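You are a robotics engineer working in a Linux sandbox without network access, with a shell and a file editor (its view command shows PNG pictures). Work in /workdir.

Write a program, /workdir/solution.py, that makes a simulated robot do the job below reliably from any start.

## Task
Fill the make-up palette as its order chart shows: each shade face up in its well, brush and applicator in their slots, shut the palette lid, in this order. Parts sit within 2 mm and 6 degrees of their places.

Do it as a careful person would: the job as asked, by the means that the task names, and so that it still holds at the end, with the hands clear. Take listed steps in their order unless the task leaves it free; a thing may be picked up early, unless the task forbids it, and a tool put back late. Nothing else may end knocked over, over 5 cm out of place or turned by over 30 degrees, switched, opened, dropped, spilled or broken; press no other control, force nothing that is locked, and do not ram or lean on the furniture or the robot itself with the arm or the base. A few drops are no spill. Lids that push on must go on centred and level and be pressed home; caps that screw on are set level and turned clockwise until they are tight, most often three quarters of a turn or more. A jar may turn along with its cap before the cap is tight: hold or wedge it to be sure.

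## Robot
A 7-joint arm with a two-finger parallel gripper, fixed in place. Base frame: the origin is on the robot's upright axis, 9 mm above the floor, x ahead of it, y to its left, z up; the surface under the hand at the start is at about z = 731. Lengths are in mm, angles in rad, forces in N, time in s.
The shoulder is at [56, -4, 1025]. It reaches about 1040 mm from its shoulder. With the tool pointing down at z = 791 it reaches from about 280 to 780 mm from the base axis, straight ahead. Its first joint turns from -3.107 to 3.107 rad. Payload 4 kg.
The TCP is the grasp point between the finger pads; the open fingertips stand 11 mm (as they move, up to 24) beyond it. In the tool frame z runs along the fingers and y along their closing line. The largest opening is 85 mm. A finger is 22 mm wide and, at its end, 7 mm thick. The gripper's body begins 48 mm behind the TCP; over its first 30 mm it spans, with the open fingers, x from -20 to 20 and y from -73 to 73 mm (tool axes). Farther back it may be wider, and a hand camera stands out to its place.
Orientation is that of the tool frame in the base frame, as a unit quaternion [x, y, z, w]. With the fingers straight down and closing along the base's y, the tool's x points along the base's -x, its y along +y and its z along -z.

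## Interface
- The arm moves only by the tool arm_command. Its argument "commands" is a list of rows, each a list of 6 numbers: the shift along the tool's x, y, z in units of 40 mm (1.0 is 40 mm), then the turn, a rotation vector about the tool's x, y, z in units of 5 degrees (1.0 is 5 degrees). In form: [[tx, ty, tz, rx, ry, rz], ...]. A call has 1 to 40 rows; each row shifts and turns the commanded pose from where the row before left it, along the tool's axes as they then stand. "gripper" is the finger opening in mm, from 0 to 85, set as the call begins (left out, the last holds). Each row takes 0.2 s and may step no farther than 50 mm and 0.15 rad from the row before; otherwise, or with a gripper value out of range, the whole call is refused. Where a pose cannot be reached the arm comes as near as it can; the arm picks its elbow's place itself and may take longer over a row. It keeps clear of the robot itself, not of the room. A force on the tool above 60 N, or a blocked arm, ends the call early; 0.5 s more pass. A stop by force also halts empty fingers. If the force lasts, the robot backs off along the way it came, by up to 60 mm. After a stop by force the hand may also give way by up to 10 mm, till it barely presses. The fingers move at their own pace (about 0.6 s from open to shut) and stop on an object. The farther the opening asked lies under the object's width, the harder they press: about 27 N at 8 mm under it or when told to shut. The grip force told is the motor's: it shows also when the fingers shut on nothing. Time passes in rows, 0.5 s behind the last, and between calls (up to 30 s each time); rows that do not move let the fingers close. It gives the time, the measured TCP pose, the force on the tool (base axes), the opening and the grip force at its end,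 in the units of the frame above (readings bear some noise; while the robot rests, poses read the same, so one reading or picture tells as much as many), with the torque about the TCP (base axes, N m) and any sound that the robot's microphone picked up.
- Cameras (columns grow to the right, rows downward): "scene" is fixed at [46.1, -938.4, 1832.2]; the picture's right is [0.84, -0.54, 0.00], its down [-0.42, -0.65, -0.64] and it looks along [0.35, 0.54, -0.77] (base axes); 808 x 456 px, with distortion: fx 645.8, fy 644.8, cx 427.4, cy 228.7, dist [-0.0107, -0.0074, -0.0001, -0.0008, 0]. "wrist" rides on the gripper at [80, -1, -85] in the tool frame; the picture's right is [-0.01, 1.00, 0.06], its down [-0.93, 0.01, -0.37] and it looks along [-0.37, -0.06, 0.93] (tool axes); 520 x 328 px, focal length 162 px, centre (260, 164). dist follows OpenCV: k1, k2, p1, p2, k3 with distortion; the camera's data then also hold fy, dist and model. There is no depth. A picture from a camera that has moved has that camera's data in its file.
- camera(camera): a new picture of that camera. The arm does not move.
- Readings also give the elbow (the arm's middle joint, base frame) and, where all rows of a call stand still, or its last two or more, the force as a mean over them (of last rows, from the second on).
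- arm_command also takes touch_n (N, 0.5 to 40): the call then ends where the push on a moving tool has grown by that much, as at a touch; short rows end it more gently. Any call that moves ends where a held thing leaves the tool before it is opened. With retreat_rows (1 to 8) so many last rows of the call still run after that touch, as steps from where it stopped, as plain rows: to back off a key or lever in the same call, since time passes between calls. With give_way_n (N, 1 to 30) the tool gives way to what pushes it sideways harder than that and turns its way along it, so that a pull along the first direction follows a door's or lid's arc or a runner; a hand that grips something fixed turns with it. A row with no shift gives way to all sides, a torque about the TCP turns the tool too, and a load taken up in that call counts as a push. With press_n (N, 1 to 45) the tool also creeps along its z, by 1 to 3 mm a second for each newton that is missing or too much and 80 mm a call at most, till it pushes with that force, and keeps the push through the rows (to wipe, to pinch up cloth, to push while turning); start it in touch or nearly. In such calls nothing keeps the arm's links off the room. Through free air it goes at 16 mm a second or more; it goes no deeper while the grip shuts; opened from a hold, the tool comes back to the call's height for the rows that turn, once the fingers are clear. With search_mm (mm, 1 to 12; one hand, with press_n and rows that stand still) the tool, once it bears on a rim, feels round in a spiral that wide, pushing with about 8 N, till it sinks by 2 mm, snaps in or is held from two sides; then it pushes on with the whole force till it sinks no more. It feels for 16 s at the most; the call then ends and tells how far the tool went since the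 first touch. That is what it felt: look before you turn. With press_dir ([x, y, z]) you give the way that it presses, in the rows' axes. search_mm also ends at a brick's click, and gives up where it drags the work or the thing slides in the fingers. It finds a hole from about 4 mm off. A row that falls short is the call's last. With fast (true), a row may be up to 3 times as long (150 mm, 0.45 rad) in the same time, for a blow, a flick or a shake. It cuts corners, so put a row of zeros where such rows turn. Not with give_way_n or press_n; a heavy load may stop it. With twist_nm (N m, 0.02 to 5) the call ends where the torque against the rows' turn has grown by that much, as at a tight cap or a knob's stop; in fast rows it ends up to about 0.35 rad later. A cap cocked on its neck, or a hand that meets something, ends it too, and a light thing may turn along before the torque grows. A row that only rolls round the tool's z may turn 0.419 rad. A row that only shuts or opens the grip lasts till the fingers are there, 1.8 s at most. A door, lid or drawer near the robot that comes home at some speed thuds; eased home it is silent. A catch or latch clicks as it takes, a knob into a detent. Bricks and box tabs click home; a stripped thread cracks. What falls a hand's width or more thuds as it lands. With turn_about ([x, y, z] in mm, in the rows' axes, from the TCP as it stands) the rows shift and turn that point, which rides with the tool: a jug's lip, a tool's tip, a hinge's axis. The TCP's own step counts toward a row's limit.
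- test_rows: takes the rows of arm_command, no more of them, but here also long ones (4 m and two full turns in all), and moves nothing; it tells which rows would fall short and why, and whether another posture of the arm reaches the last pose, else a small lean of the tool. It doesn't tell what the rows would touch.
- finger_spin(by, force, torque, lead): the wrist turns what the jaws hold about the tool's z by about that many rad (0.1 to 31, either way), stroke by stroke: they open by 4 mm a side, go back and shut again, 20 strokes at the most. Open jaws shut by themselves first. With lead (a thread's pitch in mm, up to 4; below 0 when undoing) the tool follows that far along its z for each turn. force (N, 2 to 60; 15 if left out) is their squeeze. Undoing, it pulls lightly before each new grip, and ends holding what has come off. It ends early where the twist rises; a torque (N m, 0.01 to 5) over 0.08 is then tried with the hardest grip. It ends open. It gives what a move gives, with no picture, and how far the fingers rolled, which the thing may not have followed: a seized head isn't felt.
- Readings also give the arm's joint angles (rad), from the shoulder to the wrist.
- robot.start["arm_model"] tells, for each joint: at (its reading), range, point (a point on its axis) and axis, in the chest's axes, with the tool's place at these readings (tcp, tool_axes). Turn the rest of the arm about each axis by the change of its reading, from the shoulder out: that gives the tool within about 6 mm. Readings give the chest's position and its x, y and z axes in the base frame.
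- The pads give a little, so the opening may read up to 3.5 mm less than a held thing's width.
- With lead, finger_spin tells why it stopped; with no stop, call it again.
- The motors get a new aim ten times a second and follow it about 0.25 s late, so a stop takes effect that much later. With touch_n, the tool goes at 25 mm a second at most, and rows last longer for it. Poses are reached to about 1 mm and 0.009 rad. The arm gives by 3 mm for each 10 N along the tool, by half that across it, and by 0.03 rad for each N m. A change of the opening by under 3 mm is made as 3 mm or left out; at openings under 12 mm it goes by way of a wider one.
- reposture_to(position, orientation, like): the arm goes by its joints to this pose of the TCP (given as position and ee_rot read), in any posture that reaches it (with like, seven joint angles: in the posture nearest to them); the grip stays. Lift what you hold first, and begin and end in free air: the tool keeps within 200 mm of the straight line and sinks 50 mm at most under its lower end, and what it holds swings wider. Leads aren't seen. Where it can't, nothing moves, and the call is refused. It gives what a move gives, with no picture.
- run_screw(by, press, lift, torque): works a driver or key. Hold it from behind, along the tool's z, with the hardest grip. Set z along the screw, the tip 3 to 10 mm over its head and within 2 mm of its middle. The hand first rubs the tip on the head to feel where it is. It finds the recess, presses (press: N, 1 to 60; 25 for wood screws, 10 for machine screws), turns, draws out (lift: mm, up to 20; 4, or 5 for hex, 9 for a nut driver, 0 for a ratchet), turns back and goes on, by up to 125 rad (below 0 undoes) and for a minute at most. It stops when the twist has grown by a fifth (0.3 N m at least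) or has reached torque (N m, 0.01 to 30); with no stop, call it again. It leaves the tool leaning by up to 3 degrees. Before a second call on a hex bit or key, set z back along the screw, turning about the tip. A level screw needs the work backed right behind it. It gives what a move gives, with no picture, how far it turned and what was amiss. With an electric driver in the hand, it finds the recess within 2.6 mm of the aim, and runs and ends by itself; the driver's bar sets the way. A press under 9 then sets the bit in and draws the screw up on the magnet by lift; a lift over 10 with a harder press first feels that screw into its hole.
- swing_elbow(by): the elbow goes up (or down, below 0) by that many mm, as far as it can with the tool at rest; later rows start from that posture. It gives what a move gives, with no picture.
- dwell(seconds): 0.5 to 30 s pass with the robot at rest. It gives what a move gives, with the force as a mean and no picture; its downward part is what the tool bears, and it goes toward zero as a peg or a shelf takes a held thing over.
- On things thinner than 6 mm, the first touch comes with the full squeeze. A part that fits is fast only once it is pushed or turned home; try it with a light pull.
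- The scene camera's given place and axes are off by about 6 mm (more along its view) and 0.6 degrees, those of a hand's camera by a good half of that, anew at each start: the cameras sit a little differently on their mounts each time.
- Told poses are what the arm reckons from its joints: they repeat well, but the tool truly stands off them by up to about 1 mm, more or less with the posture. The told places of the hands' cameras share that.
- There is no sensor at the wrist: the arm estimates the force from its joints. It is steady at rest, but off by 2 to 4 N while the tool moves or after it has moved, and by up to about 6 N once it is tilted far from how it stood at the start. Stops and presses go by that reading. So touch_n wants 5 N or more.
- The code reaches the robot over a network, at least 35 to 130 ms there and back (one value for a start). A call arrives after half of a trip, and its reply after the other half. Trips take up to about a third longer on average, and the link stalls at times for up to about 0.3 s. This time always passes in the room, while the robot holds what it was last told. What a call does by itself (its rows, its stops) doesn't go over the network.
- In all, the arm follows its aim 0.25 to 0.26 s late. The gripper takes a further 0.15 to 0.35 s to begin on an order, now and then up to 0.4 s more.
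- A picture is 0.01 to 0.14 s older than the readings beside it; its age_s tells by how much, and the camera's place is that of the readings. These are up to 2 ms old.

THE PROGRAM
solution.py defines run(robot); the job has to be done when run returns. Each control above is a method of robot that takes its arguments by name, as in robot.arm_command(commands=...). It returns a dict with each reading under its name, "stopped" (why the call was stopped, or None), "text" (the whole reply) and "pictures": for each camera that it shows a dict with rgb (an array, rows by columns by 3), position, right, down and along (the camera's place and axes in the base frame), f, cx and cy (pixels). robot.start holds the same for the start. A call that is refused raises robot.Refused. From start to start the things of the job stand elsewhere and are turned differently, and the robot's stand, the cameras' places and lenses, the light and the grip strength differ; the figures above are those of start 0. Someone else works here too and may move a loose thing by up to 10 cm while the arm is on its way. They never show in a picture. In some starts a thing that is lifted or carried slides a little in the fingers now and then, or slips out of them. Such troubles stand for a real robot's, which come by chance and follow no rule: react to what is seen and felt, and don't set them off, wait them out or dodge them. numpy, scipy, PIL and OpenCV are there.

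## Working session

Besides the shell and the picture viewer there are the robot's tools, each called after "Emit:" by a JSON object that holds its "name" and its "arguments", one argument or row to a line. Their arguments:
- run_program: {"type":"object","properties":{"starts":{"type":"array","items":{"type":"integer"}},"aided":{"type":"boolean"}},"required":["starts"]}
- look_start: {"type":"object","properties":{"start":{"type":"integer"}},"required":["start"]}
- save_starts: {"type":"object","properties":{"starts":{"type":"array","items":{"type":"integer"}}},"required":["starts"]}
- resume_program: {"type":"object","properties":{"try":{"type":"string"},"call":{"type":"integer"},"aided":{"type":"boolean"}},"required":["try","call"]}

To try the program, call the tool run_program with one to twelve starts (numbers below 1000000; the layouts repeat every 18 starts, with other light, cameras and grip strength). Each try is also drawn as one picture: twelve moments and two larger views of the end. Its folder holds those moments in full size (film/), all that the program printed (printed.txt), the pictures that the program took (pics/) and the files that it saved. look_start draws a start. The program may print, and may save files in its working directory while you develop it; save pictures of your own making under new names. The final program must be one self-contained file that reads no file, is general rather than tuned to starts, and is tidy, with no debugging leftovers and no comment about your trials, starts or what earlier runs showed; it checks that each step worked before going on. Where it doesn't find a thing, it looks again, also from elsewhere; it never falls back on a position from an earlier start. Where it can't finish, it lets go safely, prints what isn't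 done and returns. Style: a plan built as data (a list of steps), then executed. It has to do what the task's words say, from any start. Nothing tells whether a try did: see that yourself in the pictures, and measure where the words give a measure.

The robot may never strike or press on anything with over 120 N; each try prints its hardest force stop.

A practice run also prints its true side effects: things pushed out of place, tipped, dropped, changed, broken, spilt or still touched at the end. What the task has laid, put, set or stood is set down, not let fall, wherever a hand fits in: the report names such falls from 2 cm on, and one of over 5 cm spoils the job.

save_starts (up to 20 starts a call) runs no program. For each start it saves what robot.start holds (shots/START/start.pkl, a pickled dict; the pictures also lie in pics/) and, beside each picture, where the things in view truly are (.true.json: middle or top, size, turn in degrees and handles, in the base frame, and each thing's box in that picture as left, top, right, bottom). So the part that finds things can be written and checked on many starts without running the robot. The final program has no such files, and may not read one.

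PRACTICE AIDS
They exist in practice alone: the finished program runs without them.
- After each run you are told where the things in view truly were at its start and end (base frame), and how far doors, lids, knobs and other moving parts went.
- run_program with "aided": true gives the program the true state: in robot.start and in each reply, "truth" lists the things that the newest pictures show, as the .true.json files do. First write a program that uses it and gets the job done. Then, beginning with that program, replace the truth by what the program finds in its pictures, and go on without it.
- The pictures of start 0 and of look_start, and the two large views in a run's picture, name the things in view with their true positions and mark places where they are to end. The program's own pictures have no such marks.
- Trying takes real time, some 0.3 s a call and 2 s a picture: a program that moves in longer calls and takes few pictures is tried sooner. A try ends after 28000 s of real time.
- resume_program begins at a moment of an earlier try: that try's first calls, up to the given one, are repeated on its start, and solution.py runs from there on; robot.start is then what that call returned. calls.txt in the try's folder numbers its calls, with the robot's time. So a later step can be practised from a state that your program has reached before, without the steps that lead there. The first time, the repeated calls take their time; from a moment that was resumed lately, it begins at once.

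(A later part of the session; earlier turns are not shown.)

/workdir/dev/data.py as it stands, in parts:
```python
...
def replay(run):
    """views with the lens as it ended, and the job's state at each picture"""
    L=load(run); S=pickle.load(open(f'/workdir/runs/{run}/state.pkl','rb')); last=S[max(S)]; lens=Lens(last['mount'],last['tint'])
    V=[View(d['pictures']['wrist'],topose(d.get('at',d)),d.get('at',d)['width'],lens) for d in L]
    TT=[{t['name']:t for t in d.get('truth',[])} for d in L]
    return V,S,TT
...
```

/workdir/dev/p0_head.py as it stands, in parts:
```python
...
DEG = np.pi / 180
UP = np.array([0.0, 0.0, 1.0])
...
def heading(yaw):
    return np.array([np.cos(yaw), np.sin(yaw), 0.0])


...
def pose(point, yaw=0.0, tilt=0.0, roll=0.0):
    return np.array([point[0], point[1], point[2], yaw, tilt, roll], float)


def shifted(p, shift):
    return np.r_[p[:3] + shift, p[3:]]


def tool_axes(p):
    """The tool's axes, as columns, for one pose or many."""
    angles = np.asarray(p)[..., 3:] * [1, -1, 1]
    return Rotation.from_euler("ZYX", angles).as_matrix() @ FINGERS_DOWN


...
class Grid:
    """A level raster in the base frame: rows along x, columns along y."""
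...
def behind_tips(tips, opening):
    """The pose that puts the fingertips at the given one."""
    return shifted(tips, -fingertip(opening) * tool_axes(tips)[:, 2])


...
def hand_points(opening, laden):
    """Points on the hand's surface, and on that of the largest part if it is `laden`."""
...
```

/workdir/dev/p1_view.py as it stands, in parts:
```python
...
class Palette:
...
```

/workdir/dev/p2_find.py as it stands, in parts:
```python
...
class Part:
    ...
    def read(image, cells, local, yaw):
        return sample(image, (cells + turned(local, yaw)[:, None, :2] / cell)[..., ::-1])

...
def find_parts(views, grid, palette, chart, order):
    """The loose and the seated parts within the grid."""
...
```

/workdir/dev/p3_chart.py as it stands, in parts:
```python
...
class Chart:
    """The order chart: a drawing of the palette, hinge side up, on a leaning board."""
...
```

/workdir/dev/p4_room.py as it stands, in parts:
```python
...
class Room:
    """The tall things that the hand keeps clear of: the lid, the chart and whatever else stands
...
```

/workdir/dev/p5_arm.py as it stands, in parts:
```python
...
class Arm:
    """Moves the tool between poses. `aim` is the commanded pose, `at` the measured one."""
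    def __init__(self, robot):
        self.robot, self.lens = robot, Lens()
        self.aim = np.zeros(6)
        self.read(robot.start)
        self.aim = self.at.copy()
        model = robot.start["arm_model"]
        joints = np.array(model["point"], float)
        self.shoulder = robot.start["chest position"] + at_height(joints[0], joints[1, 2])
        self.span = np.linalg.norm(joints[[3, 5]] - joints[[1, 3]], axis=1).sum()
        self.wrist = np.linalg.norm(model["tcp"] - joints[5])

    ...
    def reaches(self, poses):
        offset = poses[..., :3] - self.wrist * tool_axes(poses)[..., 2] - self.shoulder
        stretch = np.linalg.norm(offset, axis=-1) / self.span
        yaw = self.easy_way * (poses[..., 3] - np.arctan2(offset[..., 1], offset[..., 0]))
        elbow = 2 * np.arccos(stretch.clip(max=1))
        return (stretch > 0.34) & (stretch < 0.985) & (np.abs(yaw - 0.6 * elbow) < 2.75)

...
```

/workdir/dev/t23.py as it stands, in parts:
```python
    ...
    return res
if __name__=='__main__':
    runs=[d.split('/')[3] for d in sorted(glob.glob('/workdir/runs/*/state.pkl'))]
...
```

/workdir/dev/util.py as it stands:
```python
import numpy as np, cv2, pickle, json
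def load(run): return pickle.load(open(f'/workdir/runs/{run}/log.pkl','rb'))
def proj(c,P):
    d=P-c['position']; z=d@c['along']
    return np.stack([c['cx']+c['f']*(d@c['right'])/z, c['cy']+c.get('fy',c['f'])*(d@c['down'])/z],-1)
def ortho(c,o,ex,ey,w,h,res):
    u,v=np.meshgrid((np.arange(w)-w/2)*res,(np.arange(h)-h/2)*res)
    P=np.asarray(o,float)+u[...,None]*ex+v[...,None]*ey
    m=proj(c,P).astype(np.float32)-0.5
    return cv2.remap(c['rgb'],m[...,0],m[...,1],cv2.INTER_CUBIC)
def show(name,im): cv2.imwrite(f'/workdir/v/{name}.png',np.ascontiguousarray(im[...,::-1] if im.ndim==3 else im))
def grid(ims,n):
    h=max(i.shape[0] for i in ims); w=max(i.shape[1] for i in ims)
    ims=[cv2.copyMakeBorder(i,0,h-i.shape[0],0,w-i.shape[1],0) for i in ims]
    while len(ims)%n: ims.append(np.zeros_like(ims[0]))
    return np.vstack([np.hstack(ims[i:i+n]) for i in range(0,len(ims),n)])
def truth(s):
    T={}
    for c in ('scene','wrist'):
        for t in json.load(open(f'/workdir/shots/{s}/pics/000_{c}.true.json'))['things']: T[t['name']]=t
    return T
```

Emit:
{"name": "run_program", "arguments": {
  "starts": [40,66,38,39,46,47,45,41],
  "aided": true
}}

```text
start 40: the program ran to its end; ended at 630 s after 443 calls; force stops 0; side effects: none; picture: runs/021_start40/film.png
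truly, at the start (base frame, mm): cream eyeshadow middle [739.0, -112.0, 739.0], turned 132.0 degrees; gold eyeshadow middle [328.0, 214.0, 739.0], turned 146.0 degrees; orange eyeshadow middle [621.0, 457.0, 739.0], turned -88.0 degrees; pink eyeshadow middle [765.0, 118.0, 739.0], turned -125.0 degrees; red eyeshadow middle [474.0, 396.0, 739.0], turned -157.0 degrees; purple eyeshadow middle [504.0, 156.0, 739.0], turned -18.0 degrees; teal eyeshadow middle [430.0, 496.0, 739.0], turned -57.0 degrees; brown eyeshadow middle [562.0, 90.0, 739.0], turned -150.0 degrees; black eyeshadow middle [521.0, 341.0, 739.0], turned 131.0 degrees; pink blusher middle [461.0, 632.0, 739.0], turned 134.0 degrees; brown bronzer middle [517.0, 571.0, 739.0], turned 139.0 degrees; eye brush middle [712.0, -3.0, 738.0], turned -36.0 degrees; sponge applicator middle [764.0, -11.0, 738.0], turned -73.0 degrees; palette lid middle [719.0, 308.0, 804.0], turned to 118.1 degrees (shut 0.0, open 125.0)
truly, at the end (base frame, mm): cream eyeshadow middle [641.0, 302.0, 749.0], turned 159.0 degrees; gold eyeshadow middle [664.0, 275.0, 749.0], turned 143.0 degrees; orange eyeshadow middle [688.0, 249.0, 749.0], turned -96.0 degrees; pink eyeshadow middle [614.0, 278.0, 749.0], turned -112.0 degrees; red eyeshadow middle [638.0, 251.0, 749.0], turned -161.0 degrees; purple eyeshadow middle [661.0, 225.0, 749.0], turned -7.0 degrees; teal eyeshadow middle [588.0, 255.0, 749.0], turned -59.0 degrees; brown eyeshadow middle [611.0, 228.0, 749.0], turned -138.0 degrees; black eyeshadow middle [634.0, 201.0, 749.0], turned 126.0 degrees; pink blusher middle [709.0, 212.0, 749.0], turned 131.0 degrees; brown bronzer middle [668.0, 175.0, 749.0], turned 132.0 degrees; eye brush middle [614.0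, 320.0, 748.0], turned -48.0 degrees; sponge applicator middle [572.0, 283.0, 748.0], turned -48.0 degrees; palette lid middle [645.0, 242.0, 756.0], turned to -0.0 degrees (shut 0.0, open 125.0); palette case middle [646.0, 242.0, 744.0], turned -49.0 degrees; blue eyeshadow middle [656.0, 85.0, 739.0], turned -70.0 degrees
truly, parts that move: palette lid turns from 0 (shut) to 125 (open) degrees: 118.1 at the start, -0 to 123.1 on the way, -0 at the end
The palette is filled and shut.

start 66: the program ran to its end; ended at 801 s after 539 calls; force stops 0; side effects: none; picture: runs/021_start66/film.png
truly, at the start (base frame, mm): cream eyeshadow middle [484.0, -52.0, 739.0], turned -40.0 degrees; gold eyeshadow middle [460.0, 381.0, 739.0], turned -96.0 degrees; orange eyeshadow middle [660.0, 394.0, 739.0], turned 79.0 degrees; pink eyeshadow middle [439.0, 318.0, 739.0], turned -121.0 degrees; red eyeshadow middle [405.0, 476.0, 739.0], turned -8.0 degrees; purple eyeshadow middle [386.0, -41.0, 739.0], turned -51.0 degrees; teal eyeshadow middle [549.0, 569.0, 739.0], turned -128.0 degrees; brown eyeshadow middle [335.0, -110.0, 739.0], turned 26.0 degrees; black eyeshadow middle [642.0, 331.0, 739.0], turned -94.0 degrees; pink blusher middle [775.0, 46.0, 739.0], turned -40.0 degrees; brown bronzer middle [695.0, 469.0, 739.0], turned -118.0 degrees; eye brush middle [606.0, 2.0, 738.0], turned -98.0 degrees; sponge applicator middle [574.0, -132.0, 747.0], turned -92.0 degrees; palette lid middle [651.0, 201.0, 800.0], turned to 125.0 degrees (shut 0.0, open 125.0); blue eyeshadow middle [512.0, 11.0, 739.0], turned -80.0 degrees; price ticket middle [628.0, -287.0, 761.0], turned -89.0 degrees
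truly, at the end (base frame, mm): cream eyeshadow middle [579.0, 249.0, 750.0], turned -40.0 degrees; gold eyeshadow middle [580.0, 212.0, 750.0], turned -116.0 degrees; orange eyeshadow middle [581.0, 176.0, 750.0], turned 65.0 degrees; pink eyeshadow middle [543.0, 248.0, 750.0], turned -118.0 degrees; red eyeshadow middle [544.0, 212.0, 750.0], turned -25.0 degrees; purple eyeshadow middle [545.0, 175.0, 750.0], turned -43.0 degrees; teal eyeshadow middle [507.0, 248.0, 750.0], turned -130.0 degrees; brown eyeshadow middle [508.0, 211.0, 750.0], turned 36.0 degrees; black eyeshadow middle [508.0, 175.0, 750.0], turned -12.0 degrees; pink blusher middle [573.0, 134.0, 750.0], turned -89.0 degrees; brown bronzer middle [517.0, 133.0, 750.0], turned -89.0 degrees; eye brush middle [571.0, 281.0, 749.0], turned -88.0 degrees; sponge applicator middle [514.0, 280.0, 749.0], turned -88.0 degrees; palette lid middle [596.0, 201.0, 815.0], turned to 73.2 degrees (shut 0.0, open 125.0); palette case middle [544.0, 200.0, 744.0], turned -89.0 degrees; blue eyeshadow middle [512.0, 11.0, 739.0], turned -80.0 degrees
truly, parts that move: palette lid turns from 0 (shut) to 125 (open) degrees: 125 at the start, 73.2 to 125 on the way, 73.2 at the end
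trouble (0,) the fingers did not close on the part
trouble () the lid's catch does not take
trouble () the lid's catch does not take
trouble () the lid's catch does not take
Could not press the lid shut: the lid's catch does not take.
Not done: press the lid shut; move the hand clear.

start 38: the program ran to its end; ended at 702 s after 466 calls; force stops 0; side effects: none; picture: runs/021_start38/film.png
truly, at the start (base frame, mm): cream eyeshadow middle [740.0, 67.0, 748.0], turned -116.0 degrees; gold eyeshadow middle [484.0, 68.0, 748.0], turned -121.0 degrees; orange eyeshadow middle [426.0, -40.0, 748.0], turned -119.0 degrees; pink eyeshadow middle [418.0, 177.0, 748.0], turned -10.0 degrees; red eyeshadow middle [361.0, 201.0, 748.0], turned -165.0 degrees; purple eyeshadow middle [466.0, 323.0, 748.0], turned 35.0 degrees; teal eyeshadow middle [397.0, 468.0, 748.0], turned 58.0 degrees; brown eyeshadow middle [658.0, -147.0, 748.0], turned 71.0 degrees; black eyeshadow middle [696.0, 267.0, 748.0], turned -135.0 degrees; pink blusher middle [743.0, -33.0, 748.0], turned -143.0 degrees; brown bronzer middle [322.0, 417.0, 748.0], turned 1.0 degrees; eye brush middle [529.0, -16.0, 747.0], turned -67.0 degrees; sponge applicator middle [528.0, -159.0, 747.0], turned -79.0 degrees; palette lid middle [685.0, 205.0, 808.0], turned to 125.0 degrees (shut 0.0, open 125.0)
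truly, at the end (base frame, mm): cream eyeshadow middle [612.0, 247.0, 758.0], turned 158.0 degrees; gold eyeshadow middle [615.0, 211.0, 758.0], turned -123.0 degrees; orange eyeshadow middle [617.0, 176.0, 758.0], turned -109.0 degrees; pink eyeshadow middle [576.0, 244.0, 758.0], turned -21.0 degrees; red eyeshadow middle [579.0, 209.0, 758.0], turned 179.0 degrees; purple eyeshadow middle [582.0, 173.0, 758.0], turned 17.0 degrees; teal eyeshadow middle [541.0, 242.0, 758.0], turned 30.0 degrees; brown eyeshadow middle [544.0, 206.0, 758.0], turned 76.0 degrees; black eyeshadow middle [546.0, 171.0, 758.0], turned 93.0 degrees; pink blusher middle [612.0, 133.0, 758.0], turned -86.0 degrees; brown bronzer middle [557.0, 129.0, 758.0], turned -86.0 degrees; eye brush middle [602.0, 278.0, 757.0], turned -86.0 degrees; sponge applicator middle [546.0, 274.0, 757.0], turned -86.0 degrees; palette lid middle [579.0, 197.0, 765.0], turned to -0.0 degrees (shut 0.0, open 125.0); palette case middle [580.0, 197.0, 753.0], turned -86.0 degrees; blue eyeshadow middle [571.0, 44.0, 748.0], turned -52.0 degrees
truly, parts that move: palette lid turns from 0 (shut) to 125 (open) degrees: 125 at the start, -0 to 125 on the way, -0 at the end
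The palette is filled and shut.

start 39: the program ran to its end; ended at 1274 s after 834 calls; force stops 0; side effects: none; picture: runs/021_start39/film.png
truly, at the start (base frame, mm): cream eyeshadow middle [537.0, 320.0, 753.0], turned -175.0 degrees; gold eyeshadow middle [477.0, 154.0, 753.0], turned 31.0 degrees; orange eyeshadow middle [713.0, -146.0, 753.0], turned -3.0 degrees; pink eyeshadow middle [730.0, 145.0, 753.0], turned -83.0 degrees; red eyeshadow middle [604.0, 339.0, 753.0], turned 172.0 degrees; purple eyeshadow middle [648.0, 203.0, 753.0], turned 149.0 degrees; teal eyeshadow middle [423.0, 248.0, 753.0], turned -170.0 degrees; brown eyeshadow middle [407.0, -70.0, 753.0], turned 162.0 degrees; black eyeshadow middle [674.0, -38.0, 753.0], turned -109.0 degrees; pink blusher middle [771.0, 386.0, 753.0], turned 22.0 degrees; brown bronzer middle [527.0, -182.0, 753.0], turned 134.0 degrees; eye brush middle [434.0, -180.0, 752.0], turned -84.0 degrees; sponge applicator middle [664.0, -309.0, 752.0], turned -126.0 degrees; palette lid middle [661.0, 26.0, 813.0], turned to 117.9 degrees (shut 0.0, open 125.0); green eyeshadow middle [642.0, 292.0, 753.0], turned -49.0 degrees
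truly, at the end (base frame, mm): cream eyeshadow middle [606.0, 76.0, 763.0], turned 166.0 degrees; gold eyeshadow middle [603.0, 43.0, 763.0], turned 24.0 degrees; orange eyeshadow middle [600.0, 10.0, 763.0], turned 7.0 degrees; pink eyeshadow middle [574.0, 79.0, 763.0], turned -11.0 degrees; red eyeshadow middle [571.0, 46.0, 763.0], turned 153.0 degrees; purple eyeshadow middle [568.0, 13.0, 763.0], turned 145.0 degrees; teal eyeshadow middle [541.0, 81.0, 763.0], turned 170.0 degrees; brown eyeshadow middle [538.0, 49.0, 763.0], turned 172.0 degrees; black eyeshadow middle [535.0, 16.0, 763.0], turned 111.0 degrees; pink blusher middle [859.0, 377.0, 753.0], turned 27.0 degrees; brown bronzer middle [540.0, -22.0, 763.0], turned 85.0 degrees; eye brush middle [434.0, -180.0, 752.0], turned -84.0 degrees; sponge applicator middle [664.0, -309.0, 752.0], turned -126.0 degrees; palette lid middle [613.0, 31.0, 821.0], turned to 69.7 degrees (shut 0.0, open 125.0); green eyeshadow middle [642.0, 292.0, 753.0], turned -49.0 degrees; palette order chart middle [891.0, 109.0, 875.0], turned -87.0 degrees
truly, parts that move: palette lid turns from 0 (shut) to 125 (open) degrees: 117.9 at the start, 69.5 to 118 on the way, 69.7 at the end
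trouble (0,) the fingers did not close on the part
trouble (0,) the hand has no room at the part
trouble (0,) the hand has no room at the part
trouble (0,) the hand has no room at the part
trouble (0,) the hand has no room at the part
trouble (0,) the hand has no room at the part
trouble (0,) the hand has no room at the part
trouble (0,) the hand has no room at the part
trouble ('oblong', 'round') the hand has no room at the part
trouble ('oblong', 'round') the hand has no room at the part
trouble ('oblong', 'round') the hand has no room at the part
trouble ('oblong', 'round') the hand has no room at the part
trouble ('oblong', 'round') the hand has no room at the part
trouble ('oblong', 'round') the hand has no room at the part
trouble ('oblong', 'round') the hand has no room at the part
trouble ('oblong', 'round') the hand has no room at the part
Could not have all shades in their wells: the hand has no room at the part.
Not done: fill the hinge-side oblong well; fill the hinge-side tool slot; fill the front tool slot; have all shades in their wells; have all parts in their places; lower the lid; press the lid shut; move the hand clear.

start 46: the program ran to its end; ended at 706 s after 470 calls; force stops 0; side effects: none; picture: runs/021_start46/film.png
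truly, at the start (base frame, mm): cream eyeshadow middle [617.0, -345.0, 748.0], turned -109.0 degrees; gold eyeshadow middle [700.0, 155.0, 748.0], turned -12.0 degrees; orange eyeshadow middle [627.0, -223.0, 748.0], turned 82.0 degrees; pink eyeshadow middle [595.0, -406.0, 748.0], turned -140.0 degrees; red eyeshadow middle [713.0, 357.0, 748.0], turned 50.0 degrees; purple eyeshadow middle [405.0, 76.0, 748.0], turned -107.0 degrees; teal eyeshadow middle [787.0, 118.0, 748.0], turned 71.0 degrees; brown eyeshadow middle [429.0, -117.0, 748.0], turned -123.0 degrees; black eyeshadow middle [689.0, 238.0, 748.0], turned -79.0 degrees; pink blusher middle [532.0, -278.0, 748.0], turned -114.0 degrees; brown bronzer middle [443.0, 168.0, 748.0], turned -109.0 degrees; eye brush middle [448.0, -201.0, 747.0], turned -88.0 degrees; sponge applicator middle [684.0, -261.0, 747.0], turned -88.0 degrees; palette lid middle [675.0, -43.0, 811.0], turned to 125.0 degrees (shut 0.0, open 125.0); green eyeshadow middle [632.0, 152.0, 748.0], turned -76.0 degrees; palette case middle [564.0, -43.0, 754.0], turned -90.0 degrees
truly, at the end (base frame, mm): cream eyeshadow middle [602.0, 6.0, 759.0], turned -94.0 degrees; gold eyeshadow middle [603.0, -31.0, 759.0], turned -10.0 degrees; orange eyeshadow middle [602.0, -69.0, 759.0], turned 98.0 degrees; pink eyeshadow middle [565.0, 7.0, 759.0], turned -111.0 degrees; red eyeshadow middle [565.0, -31.0, 759.0], turned 42.0 degrees; purple eyeshadow middle [565.0, -68.0, 759.0], turned -107.0 degrees; teal eyeshadow middle [527.0, 6.0, 759.0], turned 133.0 degrees; brown eyeshadow middle [527.0, -31.0, 759.0], turned -104.0 degrees; black eyeshadow middle [527.0, -69.0, 759.0], turned -95.0 degrees; pink blusher middle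 [595.0, -113.0, 759.0], turned -90.0 degrees; brown bronzer middle [536.0, -113.0, 759.0], turned -90.0 degrees; eye brush middle [594.0, 39.0, 758.0], turned -90.0 degrees; sponge applicator middle [535.0, 39.0, 758.0], turned -89.0 degrees; palette lid middle [676.0, -43.0, 811.0], turned to 125.0 degrees (shut 0.0, open 125.0); palette case middle [565.0, -44.0, 754.0], turned -90.0 degrees; blue eyeshadow middle [551.0, -192.0, 748.0], turned -89.0 degrees
truly, parts that move: palette lid turns from 0 (shut) to 125 (open) degrees: 125 at the start, 125 to 125 on the way, 125 at the end
trouble () the lid's catch does not take
trouble () the lid's catch does not take
trouble () the lid's catch does not take
Could not press the lid shut: the lid's catch does not take.
Not done: press the lid shut; move the hand clear.

start 47: the program ran to its end; ended at 654 s after 424 calls; force stops 0; side effects: none; picture: runs/021_start47/film.png
truly, at the start (base frame, mm): cream eyeshadow middle [345.0, -89.0, 746.0], turned -35.0 degrees; gold eyeshadow middle [433.0, -172.0, 746.0], turned 38.0 degrees; orange eyeshadow middle [423.0, -102.0, 746.0], turned -139.0 degrees; pink eyeshadow middle [445.0, 178.0, 746.0], turned -44.0 degrees; red eyeshadow middle [372.0, 277.0, 746.0], turned 22.0 degrees; purple eyeshadow middle [777.0, -197.0, 746.0], turned 33.0 degrees; teal eyeshadow middle [466.0, 110.0, 746.0], turned -2.0 degrees; brown eyeshadow middle [598.0, 388.0, 746.0], turned 143.0 degrees; black eyeshadow middle [591.0, 290.0, 746.0], turned 67.0 degrees; pink blusher middle [748.0, 175.0, 746.0], turned -65.0 degrees; brown bronzer middle [434.0, -40.0, 746.0], turned 37.0 degrees; eye brush middle [547.0, -215.0, 745.0], turned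 -70.0 degrees; sponge applicator middle [524.0, -164.0, 745.0], turned -63.0 degrees; palette lid middle [678.0, 45.0, 808.0], turned to 118.4 degrees (shut 0.0, open 125.0); palette case middle [582.0, 47.0, 751.0], turned -92.0 degrees; blue eyeshadow middle [501.0, -102.0, 746.0], turned -83.0 degrees
truly, at the end (base frame, mm): cream eyeshadow middle [617.0, 92.0, 756.0], turned -22.0 degrees; gold eyeshadow middle [616.0, 57.0, 756.0], turned 50.0 degrees; orange eyeshadow middle [615.0, 23.0, 756.0], turned -124.0 degrees; pink eyeshadow middle [583.0, 92.0, 756.0], turned -61.0 degrees; red eyeshadow middle [582.0, 58.0, 756.0], turned 5.0 degrees; purple eyeshadow middle [582.0, 24.0, 756.0], turned 47.0 degrees; teal eyeshadow middle [549.0, 93.0, 756.0], turned -4.0 degrees; brown eyeshadow middle [548.0, 59.0, 756.0], turned 125.0 degrees; black eyeshadow middle [548.0, 25.0, 756.0], turned 51.0 degrees; pink blusher middle [607.0, -17.0, 756.0], turned 88.0 degrees; brown bronzer middle [554.0, -15.0, 756.0], turned 89.0 degrees; eye brush middle [612.0, 122.0, 755.0], turned -92.0 degrees; sponge applicator middle [558.0, 124.0, 755.0], turned -92.0 degrees; palette lid middle [581.0, 47.0, 762.0], turned to -0.0 degrees (shut 0.0, open 125.0); palette case middle [582.0, 47.0, 751.0], turned -92.0 degrees; blue eyeshadow middle [501.0, -102.0, 746.0], turned -83.0 degrees
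truly, parts that move: palette lid turns from 0 (shut) to 125 (open) degrees: 118.4 at the start, -0 to 120.4 on the way, -0 at the end
The palette is filled and shut.

start 45: the program ran to its end; ended at 674 s after 466 calls; force stops 0; side effects: none; picture: runs/021_start45/film.png
truly, at the start (base frame, mm): cream eyeshadow middle [444.0, 313.0, 738.0], turned -168.0 degrees; gold eyeshadow middle [479.0, 389.0, 738.0], turned -93.0 degrees; orange eyeshadow middle [837.0, 288.0, 738.0], turned 5.0 degrees; pink eyeshadow middle [757.0, -34.0, 738.0], turned 110.0 degrees; red eyeshadow middle [409.0, -68.0, 738.0], turned -150.0 degrees; purple eyeshadow middle [466.0, 208.0, 738.0], turned -2.0 degrees; teal eyeshadow middle [452.0, 121.0, 738.0], turned 144.0 degrees; brown eyeshadow middle [727.0, -333.0, 738.0], turned -155.0 degrees; black eyeshadow middle [594.0, -146.0, 738.0], turned 74.0 degrees; pink blusher middle [460.0, -9.0, 738.0], turned 27.0 degrees; brown bronzer middle [575.0, 297.0, 738.0], turned -29.0 degrees; eye brush middle [691.0, -154.0, 736.0], turned -53.0 degrees; sponge applicator middle [540.0, -169.0, 736.0], turned -89.0 degrees; palette lid middle [706.0, 44.0, 803.0], turned to 121.1 degrees (shut 0.0, open 125.0); grey swab cup middle [489.0, -496.0, 756.0], turned -150.0 degrees; blue eyeshadow middle [521.0, -121.0, 738.0], turned -65.0 degrees
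truly, at the end (base frame, mm): cream eyeshadow middle [640.0, 97.0, 749.0], turned 174.0 degrees; gold eyeshadow middle [639.0, 60.0, 749.0], turned -109.0 degrees; orange eyeshadow middle [637.0, 23.0, 749.0], turned -5.0 degrees; pink eyeshadow middle [603.0, 98.0, 749.0], turned 140.0 degrees; red eyeshadow middle [602.0, 61.0, 749.0], turned -156.0 degrees; purple eyeshadow middle [600.0, 24.0, 749.0], turned -20.0 degrees; teal eyeshadow middle [566.0, 99.0, 749.0], turned 141.0 degrees; brown eyeshadow middle [565.0, 62.0, 749.0], turned -105.0 degrees; black eyeshadow middle [563.0, 25.0, 749.0], turned 87.0 degrees; pink blusher middle [627.0, -21.0, 749.0], turned 88.0 degrees; brown bronzer middle [570.0, -19.0, 749.0], turned -92.0 degrees; eye brush middle [633.0, 129.0, 748.0], turned -92.0 degrees; sponge applicator middle [575.0, 131.0, 748.0], turned -92.0 degrees; palette lid middle [600.0, 48.0, 756.0], turned to -0.0 degrees (shut 0.0, open 125.0); palette case middle [601.0, 48.0, 743.0], turned -92.0 degrees; blue eyeshadow middle [521.0, -121.0, 738.0], turned -65.0 degrees
truly, parts that move: palette lid turns from 0 (shut) to 125 (open) degrees: 121.1 at the start, -0 to 125 on the way, -0 at the end
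The palette is filled and shut.

start 41: the program ran to its end; ended at 812 s after 516 calls; force stops 0; side effects: none; picture: runs/021_start41/film.png
truly, at the start (base frame, mm): cream eyeshadow middle [749.0, 31.0, 744.0], turned -87.0 degrees; gold eyeshadow middle [367.0, 1.0, 744.0], turned 166.0 degrees; orange eyeshadow middle [581.0, -242.0, 744.0], turned 0.0 degrees; pink eyeshadow middle [602.0, 308.0, 744.0], turned 112.0 degrees; red eyeshadow middle [449.0, 416.0, 744.0], turned -130.0 degrees; purple eyeshadow middle [549.0, 373.0, 744.0], turned 3.0 degrees; teal eyeshadow middle [688.0, -41.0, 744.0], turned 25.0 degrees; brown eyeshadow middle [677.0, 429.0, 744.0], turned 87.0 degrees; black eyeshadow middle [757.0, 172.0, 744.0], turned -38.0 degrees; pink blusher middle [471.0, 153.0, 744.0], turned 19.0 degrees; brown bronzer middle [513.0, 303.0, 744.0], turned 34.0 degrees; eye brush middle [487.0, -88.0, 743.0], turned -69.0 degrees; sponge applicator middle [702.0, -172.0, 743.0], turned -83.0 degrees; palette lid middle [685.0, 132.0, 810.0], turned to 113.5 degrees (shut 0.0, open 125.0); green eyeshadow middle [618.0, 373.0, 744.0], turned -125.0 degrees; palette case middle [593.0, 128.0, 749.0], turned -87.0 degrees
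truly, at the end (base frame, mm): cream eyeshadow middle [626.0, 177.0, 754.0], turned -103.0 degrees; gold eyeshadow middle [628.0, 142.0, 754.0], turned 170.0 degrees; orange eyeshadow middle [630.0, 107.0, 754.0], turned 3.0 degrees; pink eyeshadow middle [591.0, 175.0, 754.0], turned 100.0 degrees; red eyeshadow middle [594.0, 140.0, 754.0], turned -158.0 degrees; purple eyeshadow middle [596.0, 106.0, 754.0], turned -9.0 degrees; teal eyeshadow middle [557.0, 173.0, 754.0], turned 28.0 degrees; brown eyeshadow middle [559.0, 139.0, 754.0], turned 87.0 degrees; black eyeshadow middle [560.0, 104.0, 754.0], turned -56.0 degrees; pink blusher middle [624.0, 67.0, 754.0], turned -87.0 degrees; brown bronzer middle [571.0, 64.0, 754.0], turned 93.0 degrees; eye brush middle [617.0, 207.0, 753.0], turned -87.0 degrees; sponge applicator middle [563.0, 204.0, 753.0], turned -87.0 degrees; palette lid middle [593.0, 128.0, 761.0], turned to -0.0 degrees (shut 0.0, open 125.0); palette case middle [594.0, 128.0, 749.0], turned -87.0 degrees; blue eyeshadow middle [519.0, -32.0, 744.0], turned -81.0 degrees
truly, parts that move: palette lid turns from 0 (shut) to 125 (open) degrees: 113.5 at the start, -0 to 116.4 on the way, -0 at the end
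trouble (0,) the fingers did not close on the part
The palette is filled and shut.
```

```bash
cd /workdir; for r in 66 46; do echo == $r; awk '/STEP lower the lid/,/^latch/' runs/021_start$r/dev.txt | grep -v "^route" | cut -c1-170; done; grep -h "^lid " runs/0{19,20,21}_*/dev.txt | grep -v Chart | awk '{printf "%s/%s ", $2, $4}'
```

```text
== 66
STEP lower the lid
   #469 arm_ 1 {'gripper': 38.0} t 662.0 [512.7, 280.0, 808.3] w 38.0 F [-0.3, -0.6, -0.3] q7 -0.0   
   #470 arm_ 14 {} t 665.4 [667.1, 155.1, 933.4] w 38.0 F [0.3, 0.4, 0.5] q7 -1.3   
   #471 picture 78
   #472 arm_ 3 {} t 666.6 [622.0, 154.9, 933.3] w 38.0 F [0.0, 0.8, -0.4] q7 -1.2   
   #473 picture 79
lid 125.0 TRUE [125.0]
   #474 arm_ 3 {} t 667.9 [665.2, 155.8, 897.3] w 38.0 F [0.3, 0.3, 0.2] q7 -1.2   
   #475 arm_ 12 {'touch_n': 7} t 670.8 [673.0, 155.8, 858.9] w 38.0 F [-0.9, 0.4, -0.5] q7 -1.2   
   #476 arm_ 40 {'touch_n': 25} t 676.8 [557.3, 153.9, 887.6] w 38.0 F [-1.6, 0.1, -1.2] q7 -1.0 in row 22: the force on the tool changed b  
   #477 arm_ 11 {} t 679.5 [543.6, 152.5, 888.2] w 38.0 F [-0.6, 0.0, -0.5] q7 -1.0   
   #478 arm_ 5 {} t 681.1 [542.8, 152.4, 933.0] w 38.0 F [-1.2, 0.1, 1.0] q7 -1.1   
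lowered TRUE [73.6]
STEP press the lid shut
   #479 arm_ 1 {'gripper': 0.0} t 682.2 [542.8, 152.4, 933.0] w 0.0 F [-1.3, 0.1, 1.0] q7 -1.1   
   #480 arm_ 15 {} t 685.8 [488.1, 199.1, 807.3] w 0.0 F [0.5, -0.3, 0.6] q7 0.2   
   #481 arm_ 21 {'touch_n': 6} t 690.5 [487.7, 198.7, 777.8] w 0.0 F [0.0, -0.4, 0.2] q7 0.2   
   #482 arm_ 10 {'press_n': 14} t 693.1 [488.4, 199.0, 777.5] w 0.0 F [-3.2, -1.4, 14.5] q7 0.2   
   #483 arm_ 4 {} t 694.5 [488.0, 198.0, 790.2] w 0.0 F [-0.6, 0.8, 0.6] q7 0.2   
   #484 repo 0 {} t 695.2 [488.2, 199.2, 793.3] w 0.0 F [-1.2, -0.4, 0.2] q7 0.2   
   #485 arm_ 12 {'touch_n': 6} t 698.2 [488.0, 199.1, 778.1] w 0.0 F [0.1, 1.1, -0.8] q7 0.2   
latch 14 -4.55 TRUE [73.6]
== 46
STEP lower the lid
   #400 arm_ 1 {'gripper': 38.0} t 561.0 [534.3, 38.2, 815.4] w 38.0 F [-1.5, -1.6, 0.9] q7 -0.7   
   #401 arm_ 14 {} t 564.3 [697.3, 3.8, 942.7] w 38.0 F [-1.9, -0.1, 0.9] q7 1.0   
   #402 picture 73
   #403 arm_ 3 {} t 565.5 [652.0, 3.9, 943.5] w 38.0 F [-3.1, 0.4, -0.1] q7 0.9   
   #404 picture 74
lid 125.0 TRUE [125.0]
   #405 arm_ 3 {} t 566.8 [689.1, 4.7, 911.2] w 38.0 F [-3.5, -2.1, 2.5] q7 1.0   
   #406 arm_ 12 {'touch_n': 7} t 569.8 [698.1, 4.7, 872.8] w 38.0 F [-1.5, -1.0, 0.1] q7 0.9   
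   #407 arm_ 40 {'touch_n': 25} t 580.5 [504.3, 4.2, 799.9] w 38.0 F [-2.1, -1.7, 2.4] q7 -0.3   
   #408 arm_ 11 {} t 583.3 [490.8, 3.4, 800.9] w 38.0 F [-2.8, 0.3, 2.4] q7 -0.4   
   #409 arm_ 5 {} t 584.9 [490.9, 3.4, 845.3] w 38.0 F [-2.1, -0.1, 0.0] q7 -0.2   
lowered TRUE [125.0]
STEP press the lid shut
   #410 arm_ 1 {'gripper': 0.0} t 586.0 [489.9, 3.9, 845.5] w 0.0 F [-3.4, 0.7, -0.1] q7 -0.2   
   #411 arm_ 16 {} t 589.8 [507.4, -45.3, 818.5] w 0.0 F [-2.3, -0.3, -0.1] q7 -0.6   
   #412 arm_ 21 {'touch_n': 6} t 594.6 [507.6, -44.9, 788.6] w 0.0 F [-1.6, -2.1, 1.9] q7 -0.7   
   #413 arm_ 10 {'press_n': 14} t 597.2 [508.2, -45.5, 786.7] w 0.0 F [-2.8, -2.5, 13.8] q7 -0.7   
   #414 arm_ 4 {} t 598.5 [507.9, -45.0, 800.9] w 0.0 F [0.0, 0.1, 0.2] q7 -0.7   
   #415 repo 0 {} t 599.4 [506.9, -45.9, 802.1] w 0.0 F [0.4, -1.1, -0.2] q7 -0.7   
   #416 arm_ 12 {'touch_n': 6} t 602.3 [507.5, -45.5, 786.9] w 0.0 F [-1.9, -0.9, 2.0] q7 -0.7   
latch 14 -4.92 TRUE [125.0]
119.0/[118.5] 69.0/[68.5] 69.0/[68.5] 114.0/[113.9] 114.5/[114.5] 114.5/[114.2] 70.0/[69.3] 70.0/[69.3] 113.5/[113.0] 113.5/[113.3] 70.0/[69.2] 70.0/[69.2] 113.0/[112.8] 113.5/[113.2] 117.5/[116.7] 70.5/[69.7] 70.5/[69.7] 112.5/[112.2] 113.0/[112.6] 70.5/[70.1] 70.5/[70.1] 113.5/[113.1] 113.5/[113.4] 125.0/[125.0] 121.5/[125.0] 124.5/[125.0] 121.0/[125.0] 124.5/[125.0] 63.0/[62.1] 63.0/[62.1] 113.5/[112.9] 113.5/[113.7] 125.0/[125.0] 69.5/[69.2] 69.5/[69.2] 113.0/[113.2] 114.0/[113.5] 121.5/[121.0] 125.0/[125.0] 69.0/[68.8] 69.0/[68.8] 112.5/[112.1] 113.0/[113.0] 114.5/[114.4] 70.0/[70.0] 70.0/[70.0] 112.0/[111.6] 112.0/[111.9] 114.5/[114.4] 69.5/[68.6] 69.0/[68.6] 113.5/[113.2] 114.0/[113.9] 118.0/[117.6] 124.0/[122.8] 116.0/[115.2] 118.0/[117.3] 70.5/[70.0] 70.5/[70.0] 113.0/[112.2] 113.5/[113.1] 70.5/[69.9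] 70.5/[69.9] 113.0/[112.5] 113.0/[112.8] 125.0/[125.0] 125.0/[125.0] 69.5/[69.9] 69.5/[69.9] 113.5/[114.4] 115.0/[114.5] 114.5/[113.8] 125.0/[125.0] 64.0/[63.8] 64.0/[63.8] 113.5/[113.6] 114.0/[113.9] 119.0/[118.0] 71.0/[70.2] 71.0/[70.2] 112.5/[111.5] 113.5/[112.2] 70.5/[69.8] 70.5/[69.8] 113.0/[111.8] 113.0/[112.2] 70.0/[69.8] 70.5/[69.8] 112.5/[111.7] 112.5/[111.8] 71.0/[70.2] 70.5/[70.2] 113.0/[112.1] 113.0/[112.2] 70.5/[69.9] 70.5/[69.9] 112.5/[111.6] 112.5/[111.6] 70.0/[69.5] 70.0/[69.5] 112.5/[111.6] 112.5/[111.6] 70.5/[69.8] 70.5/[69.8] 112.5/[111.6] 112.5/[111.6] 70.5/[70.0] 70.5/[70.0] 113.0/[112.1] 113.0/[112.1] 70.5/[69.8] 70.5/[69.8] 113.0/[112.0] 113.0/[112.0] 70.5/[69.7] 123.5/[123.1] 116.5/[116.4] 70.0/[70.2] 70.0/[70.2] 113.5/[113.3] 114.0/[113.4] 70.0/[69.6] 70.0/[69.6] 113.5/[112.8] 113.5/[113.1] 125.0/[125.0] 65.5/[64.9] 65.5/[64.9] 113.0/[112.5] 113.5/[113.7] 125.0/[125.0] 120.5/[120.4] 125.0/[125.0] 
```

```bash
cd /workdir/dev; grep -v "^   #\|^route" ../runs/021_start39/dev.txt | sed -n '/STEP fill the hinge-side obl/,+12p' | cut -c1-150; cat > t26.py <<'E'
from data import *
import types
def world(run):
    V,S,TT=replay(run); L=load(run)
    n0=min(n for n in S if S[n].get('order') is not None and n>14); s=S[n0]; C=Chart(*s['chart']); order=s['order']; P=Palette(*s['palette'])
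    parts=find_parts(V[1:n0],Grid((230,-720),(930,740),2.0),P,C,order)
    room=Room(V[1:n0],P,C,118*DEG,[p for p in parts if p.doubt<10])
    arm=Arm(types.SimpleNamespace(start=L[0])); arm.read(L[n0]['at'])
    return V,S,TT,P,C,room,arm,parts
if __name__=='__main__':
  V,S,TT,P,C,room,arm,parts=world('021_start39'); print(arm.span,arm.wrist,arm.shoulder,P.table, load('021_start39')[0]['arm_model']['range'])
  c=np.array([859,377,P.table])
  for tilt in (16,24,32,36,40,44):
    t=tilt*DEG; y=27*DEG
    g=behind_tips(pose(c+9*t*heading(y)+11*np.sin(t)*UP,y,t),60)
    pts=hand_points(60,False)@tool_axes(g).T+g[:3]
    rmax=max(r for r in range(700,1100) if arm.reaches(np.array([shifted(behind_tips(pose([r+9*t,0,P.table+11*np.sin(t)],0,t),45),h*UP) for h in (0,32)])).all())
    print(tilt,np.linalg.norm(g[:3]-arm.wrist*tool_axes(g)[:,2]-arm.shoulder)/arm.span,[f(pts).min().round() for f in (room.things_gap,room.lid_gap,room.chart_gap)],'rmax',rmax,'low',np.sort(pts[hand_points(60,False)[:,2]<-40,2])[0]-P.table)
E
python t26.py
```

```text
STEP fill the hinge-side oblong well
locate 0 P(oblong [770.2 388.3 757.3] y110.0 w0 d5.5 p0.0 b0.0)
fitted P(oblong [771.2 387.9 757.3] y111.6 w0 d5.5 p-0.2 b0.1) 1.0 TRUE [[771.0, 386.0, 753.0], 22.0, 0]
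grasp G([767.6 386.5 771.7] [22. 24.  0.] w42.6 o58 tw90 False)
floor 0.43
pick 37.2 42.65 3.27 TRUE [[859.0, 377.0, 753.0], 27.0, 0]
TROUBLE the fingers did not close on the part
locate 0 P(oblong [858.3 379.3 757.3] y110.0 w0 d7.7 p0.0 b0.0)
locate 0 P(oblong [858.4 378.2 757.3] y120.0 w0 d6.4 p0.0 b0.0)
fitted P(oblong [858.7 378.5 757.3] y117.5 w0 d6.4 p0.1 b-0.0) 1.0 TRUE [[859.0, 377.0, 753.0], 27.0, 0]
lid 119.0 TRUE [118.0]
lid 71.0 TRUE [70.2]
locate 0 P(oblong [858.8 378.8 757.3] y120.0 w0 d6.8 p0.0 b0.0)
735.2031659978805 309.5005492725336 [  59.9    0.  1024.9] 749.8932848212102 [[-3.05433, 3.05433], [-2.19911, 2.19911], [-3.05433, 3.05433], [0.03491, 2.53073], [-3.05433, 3.05433], [-2.04204, 2.04204], [-3.05433, 3.05433]]
16 1.0839100071895698 [np.float64(184.0), np.float64(181.0), np.float64(-15.0)] rmax 868 low 62.04553373155818
24 1.0263267047970561 [np.float64(184.0), np.float64(163.0), np.float64(-18.0)] rmax 912 low 45.35616492517272
32 0.9724281107336964 [np.float64(188.0), np.float64(150.0), np.float64(-19.0)] rmax 953 low 27.78398996039175
36 0.9474178769972148 [np.float64(189.0), np.float64(145.0), np.float64(-20.0)] rmax 972 low 18.773241269815344
40 0.9240204983036631 [np.float64(189.0), np.float64(141.0), np.float64(-21.0)] rmax 990 low 9.671031234851853
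44 0.9024858070320343 [np.float64(189.0), np.float64(139.0), np.float64(-22.0)] rmax 1006 low 0.5217049078407854
```

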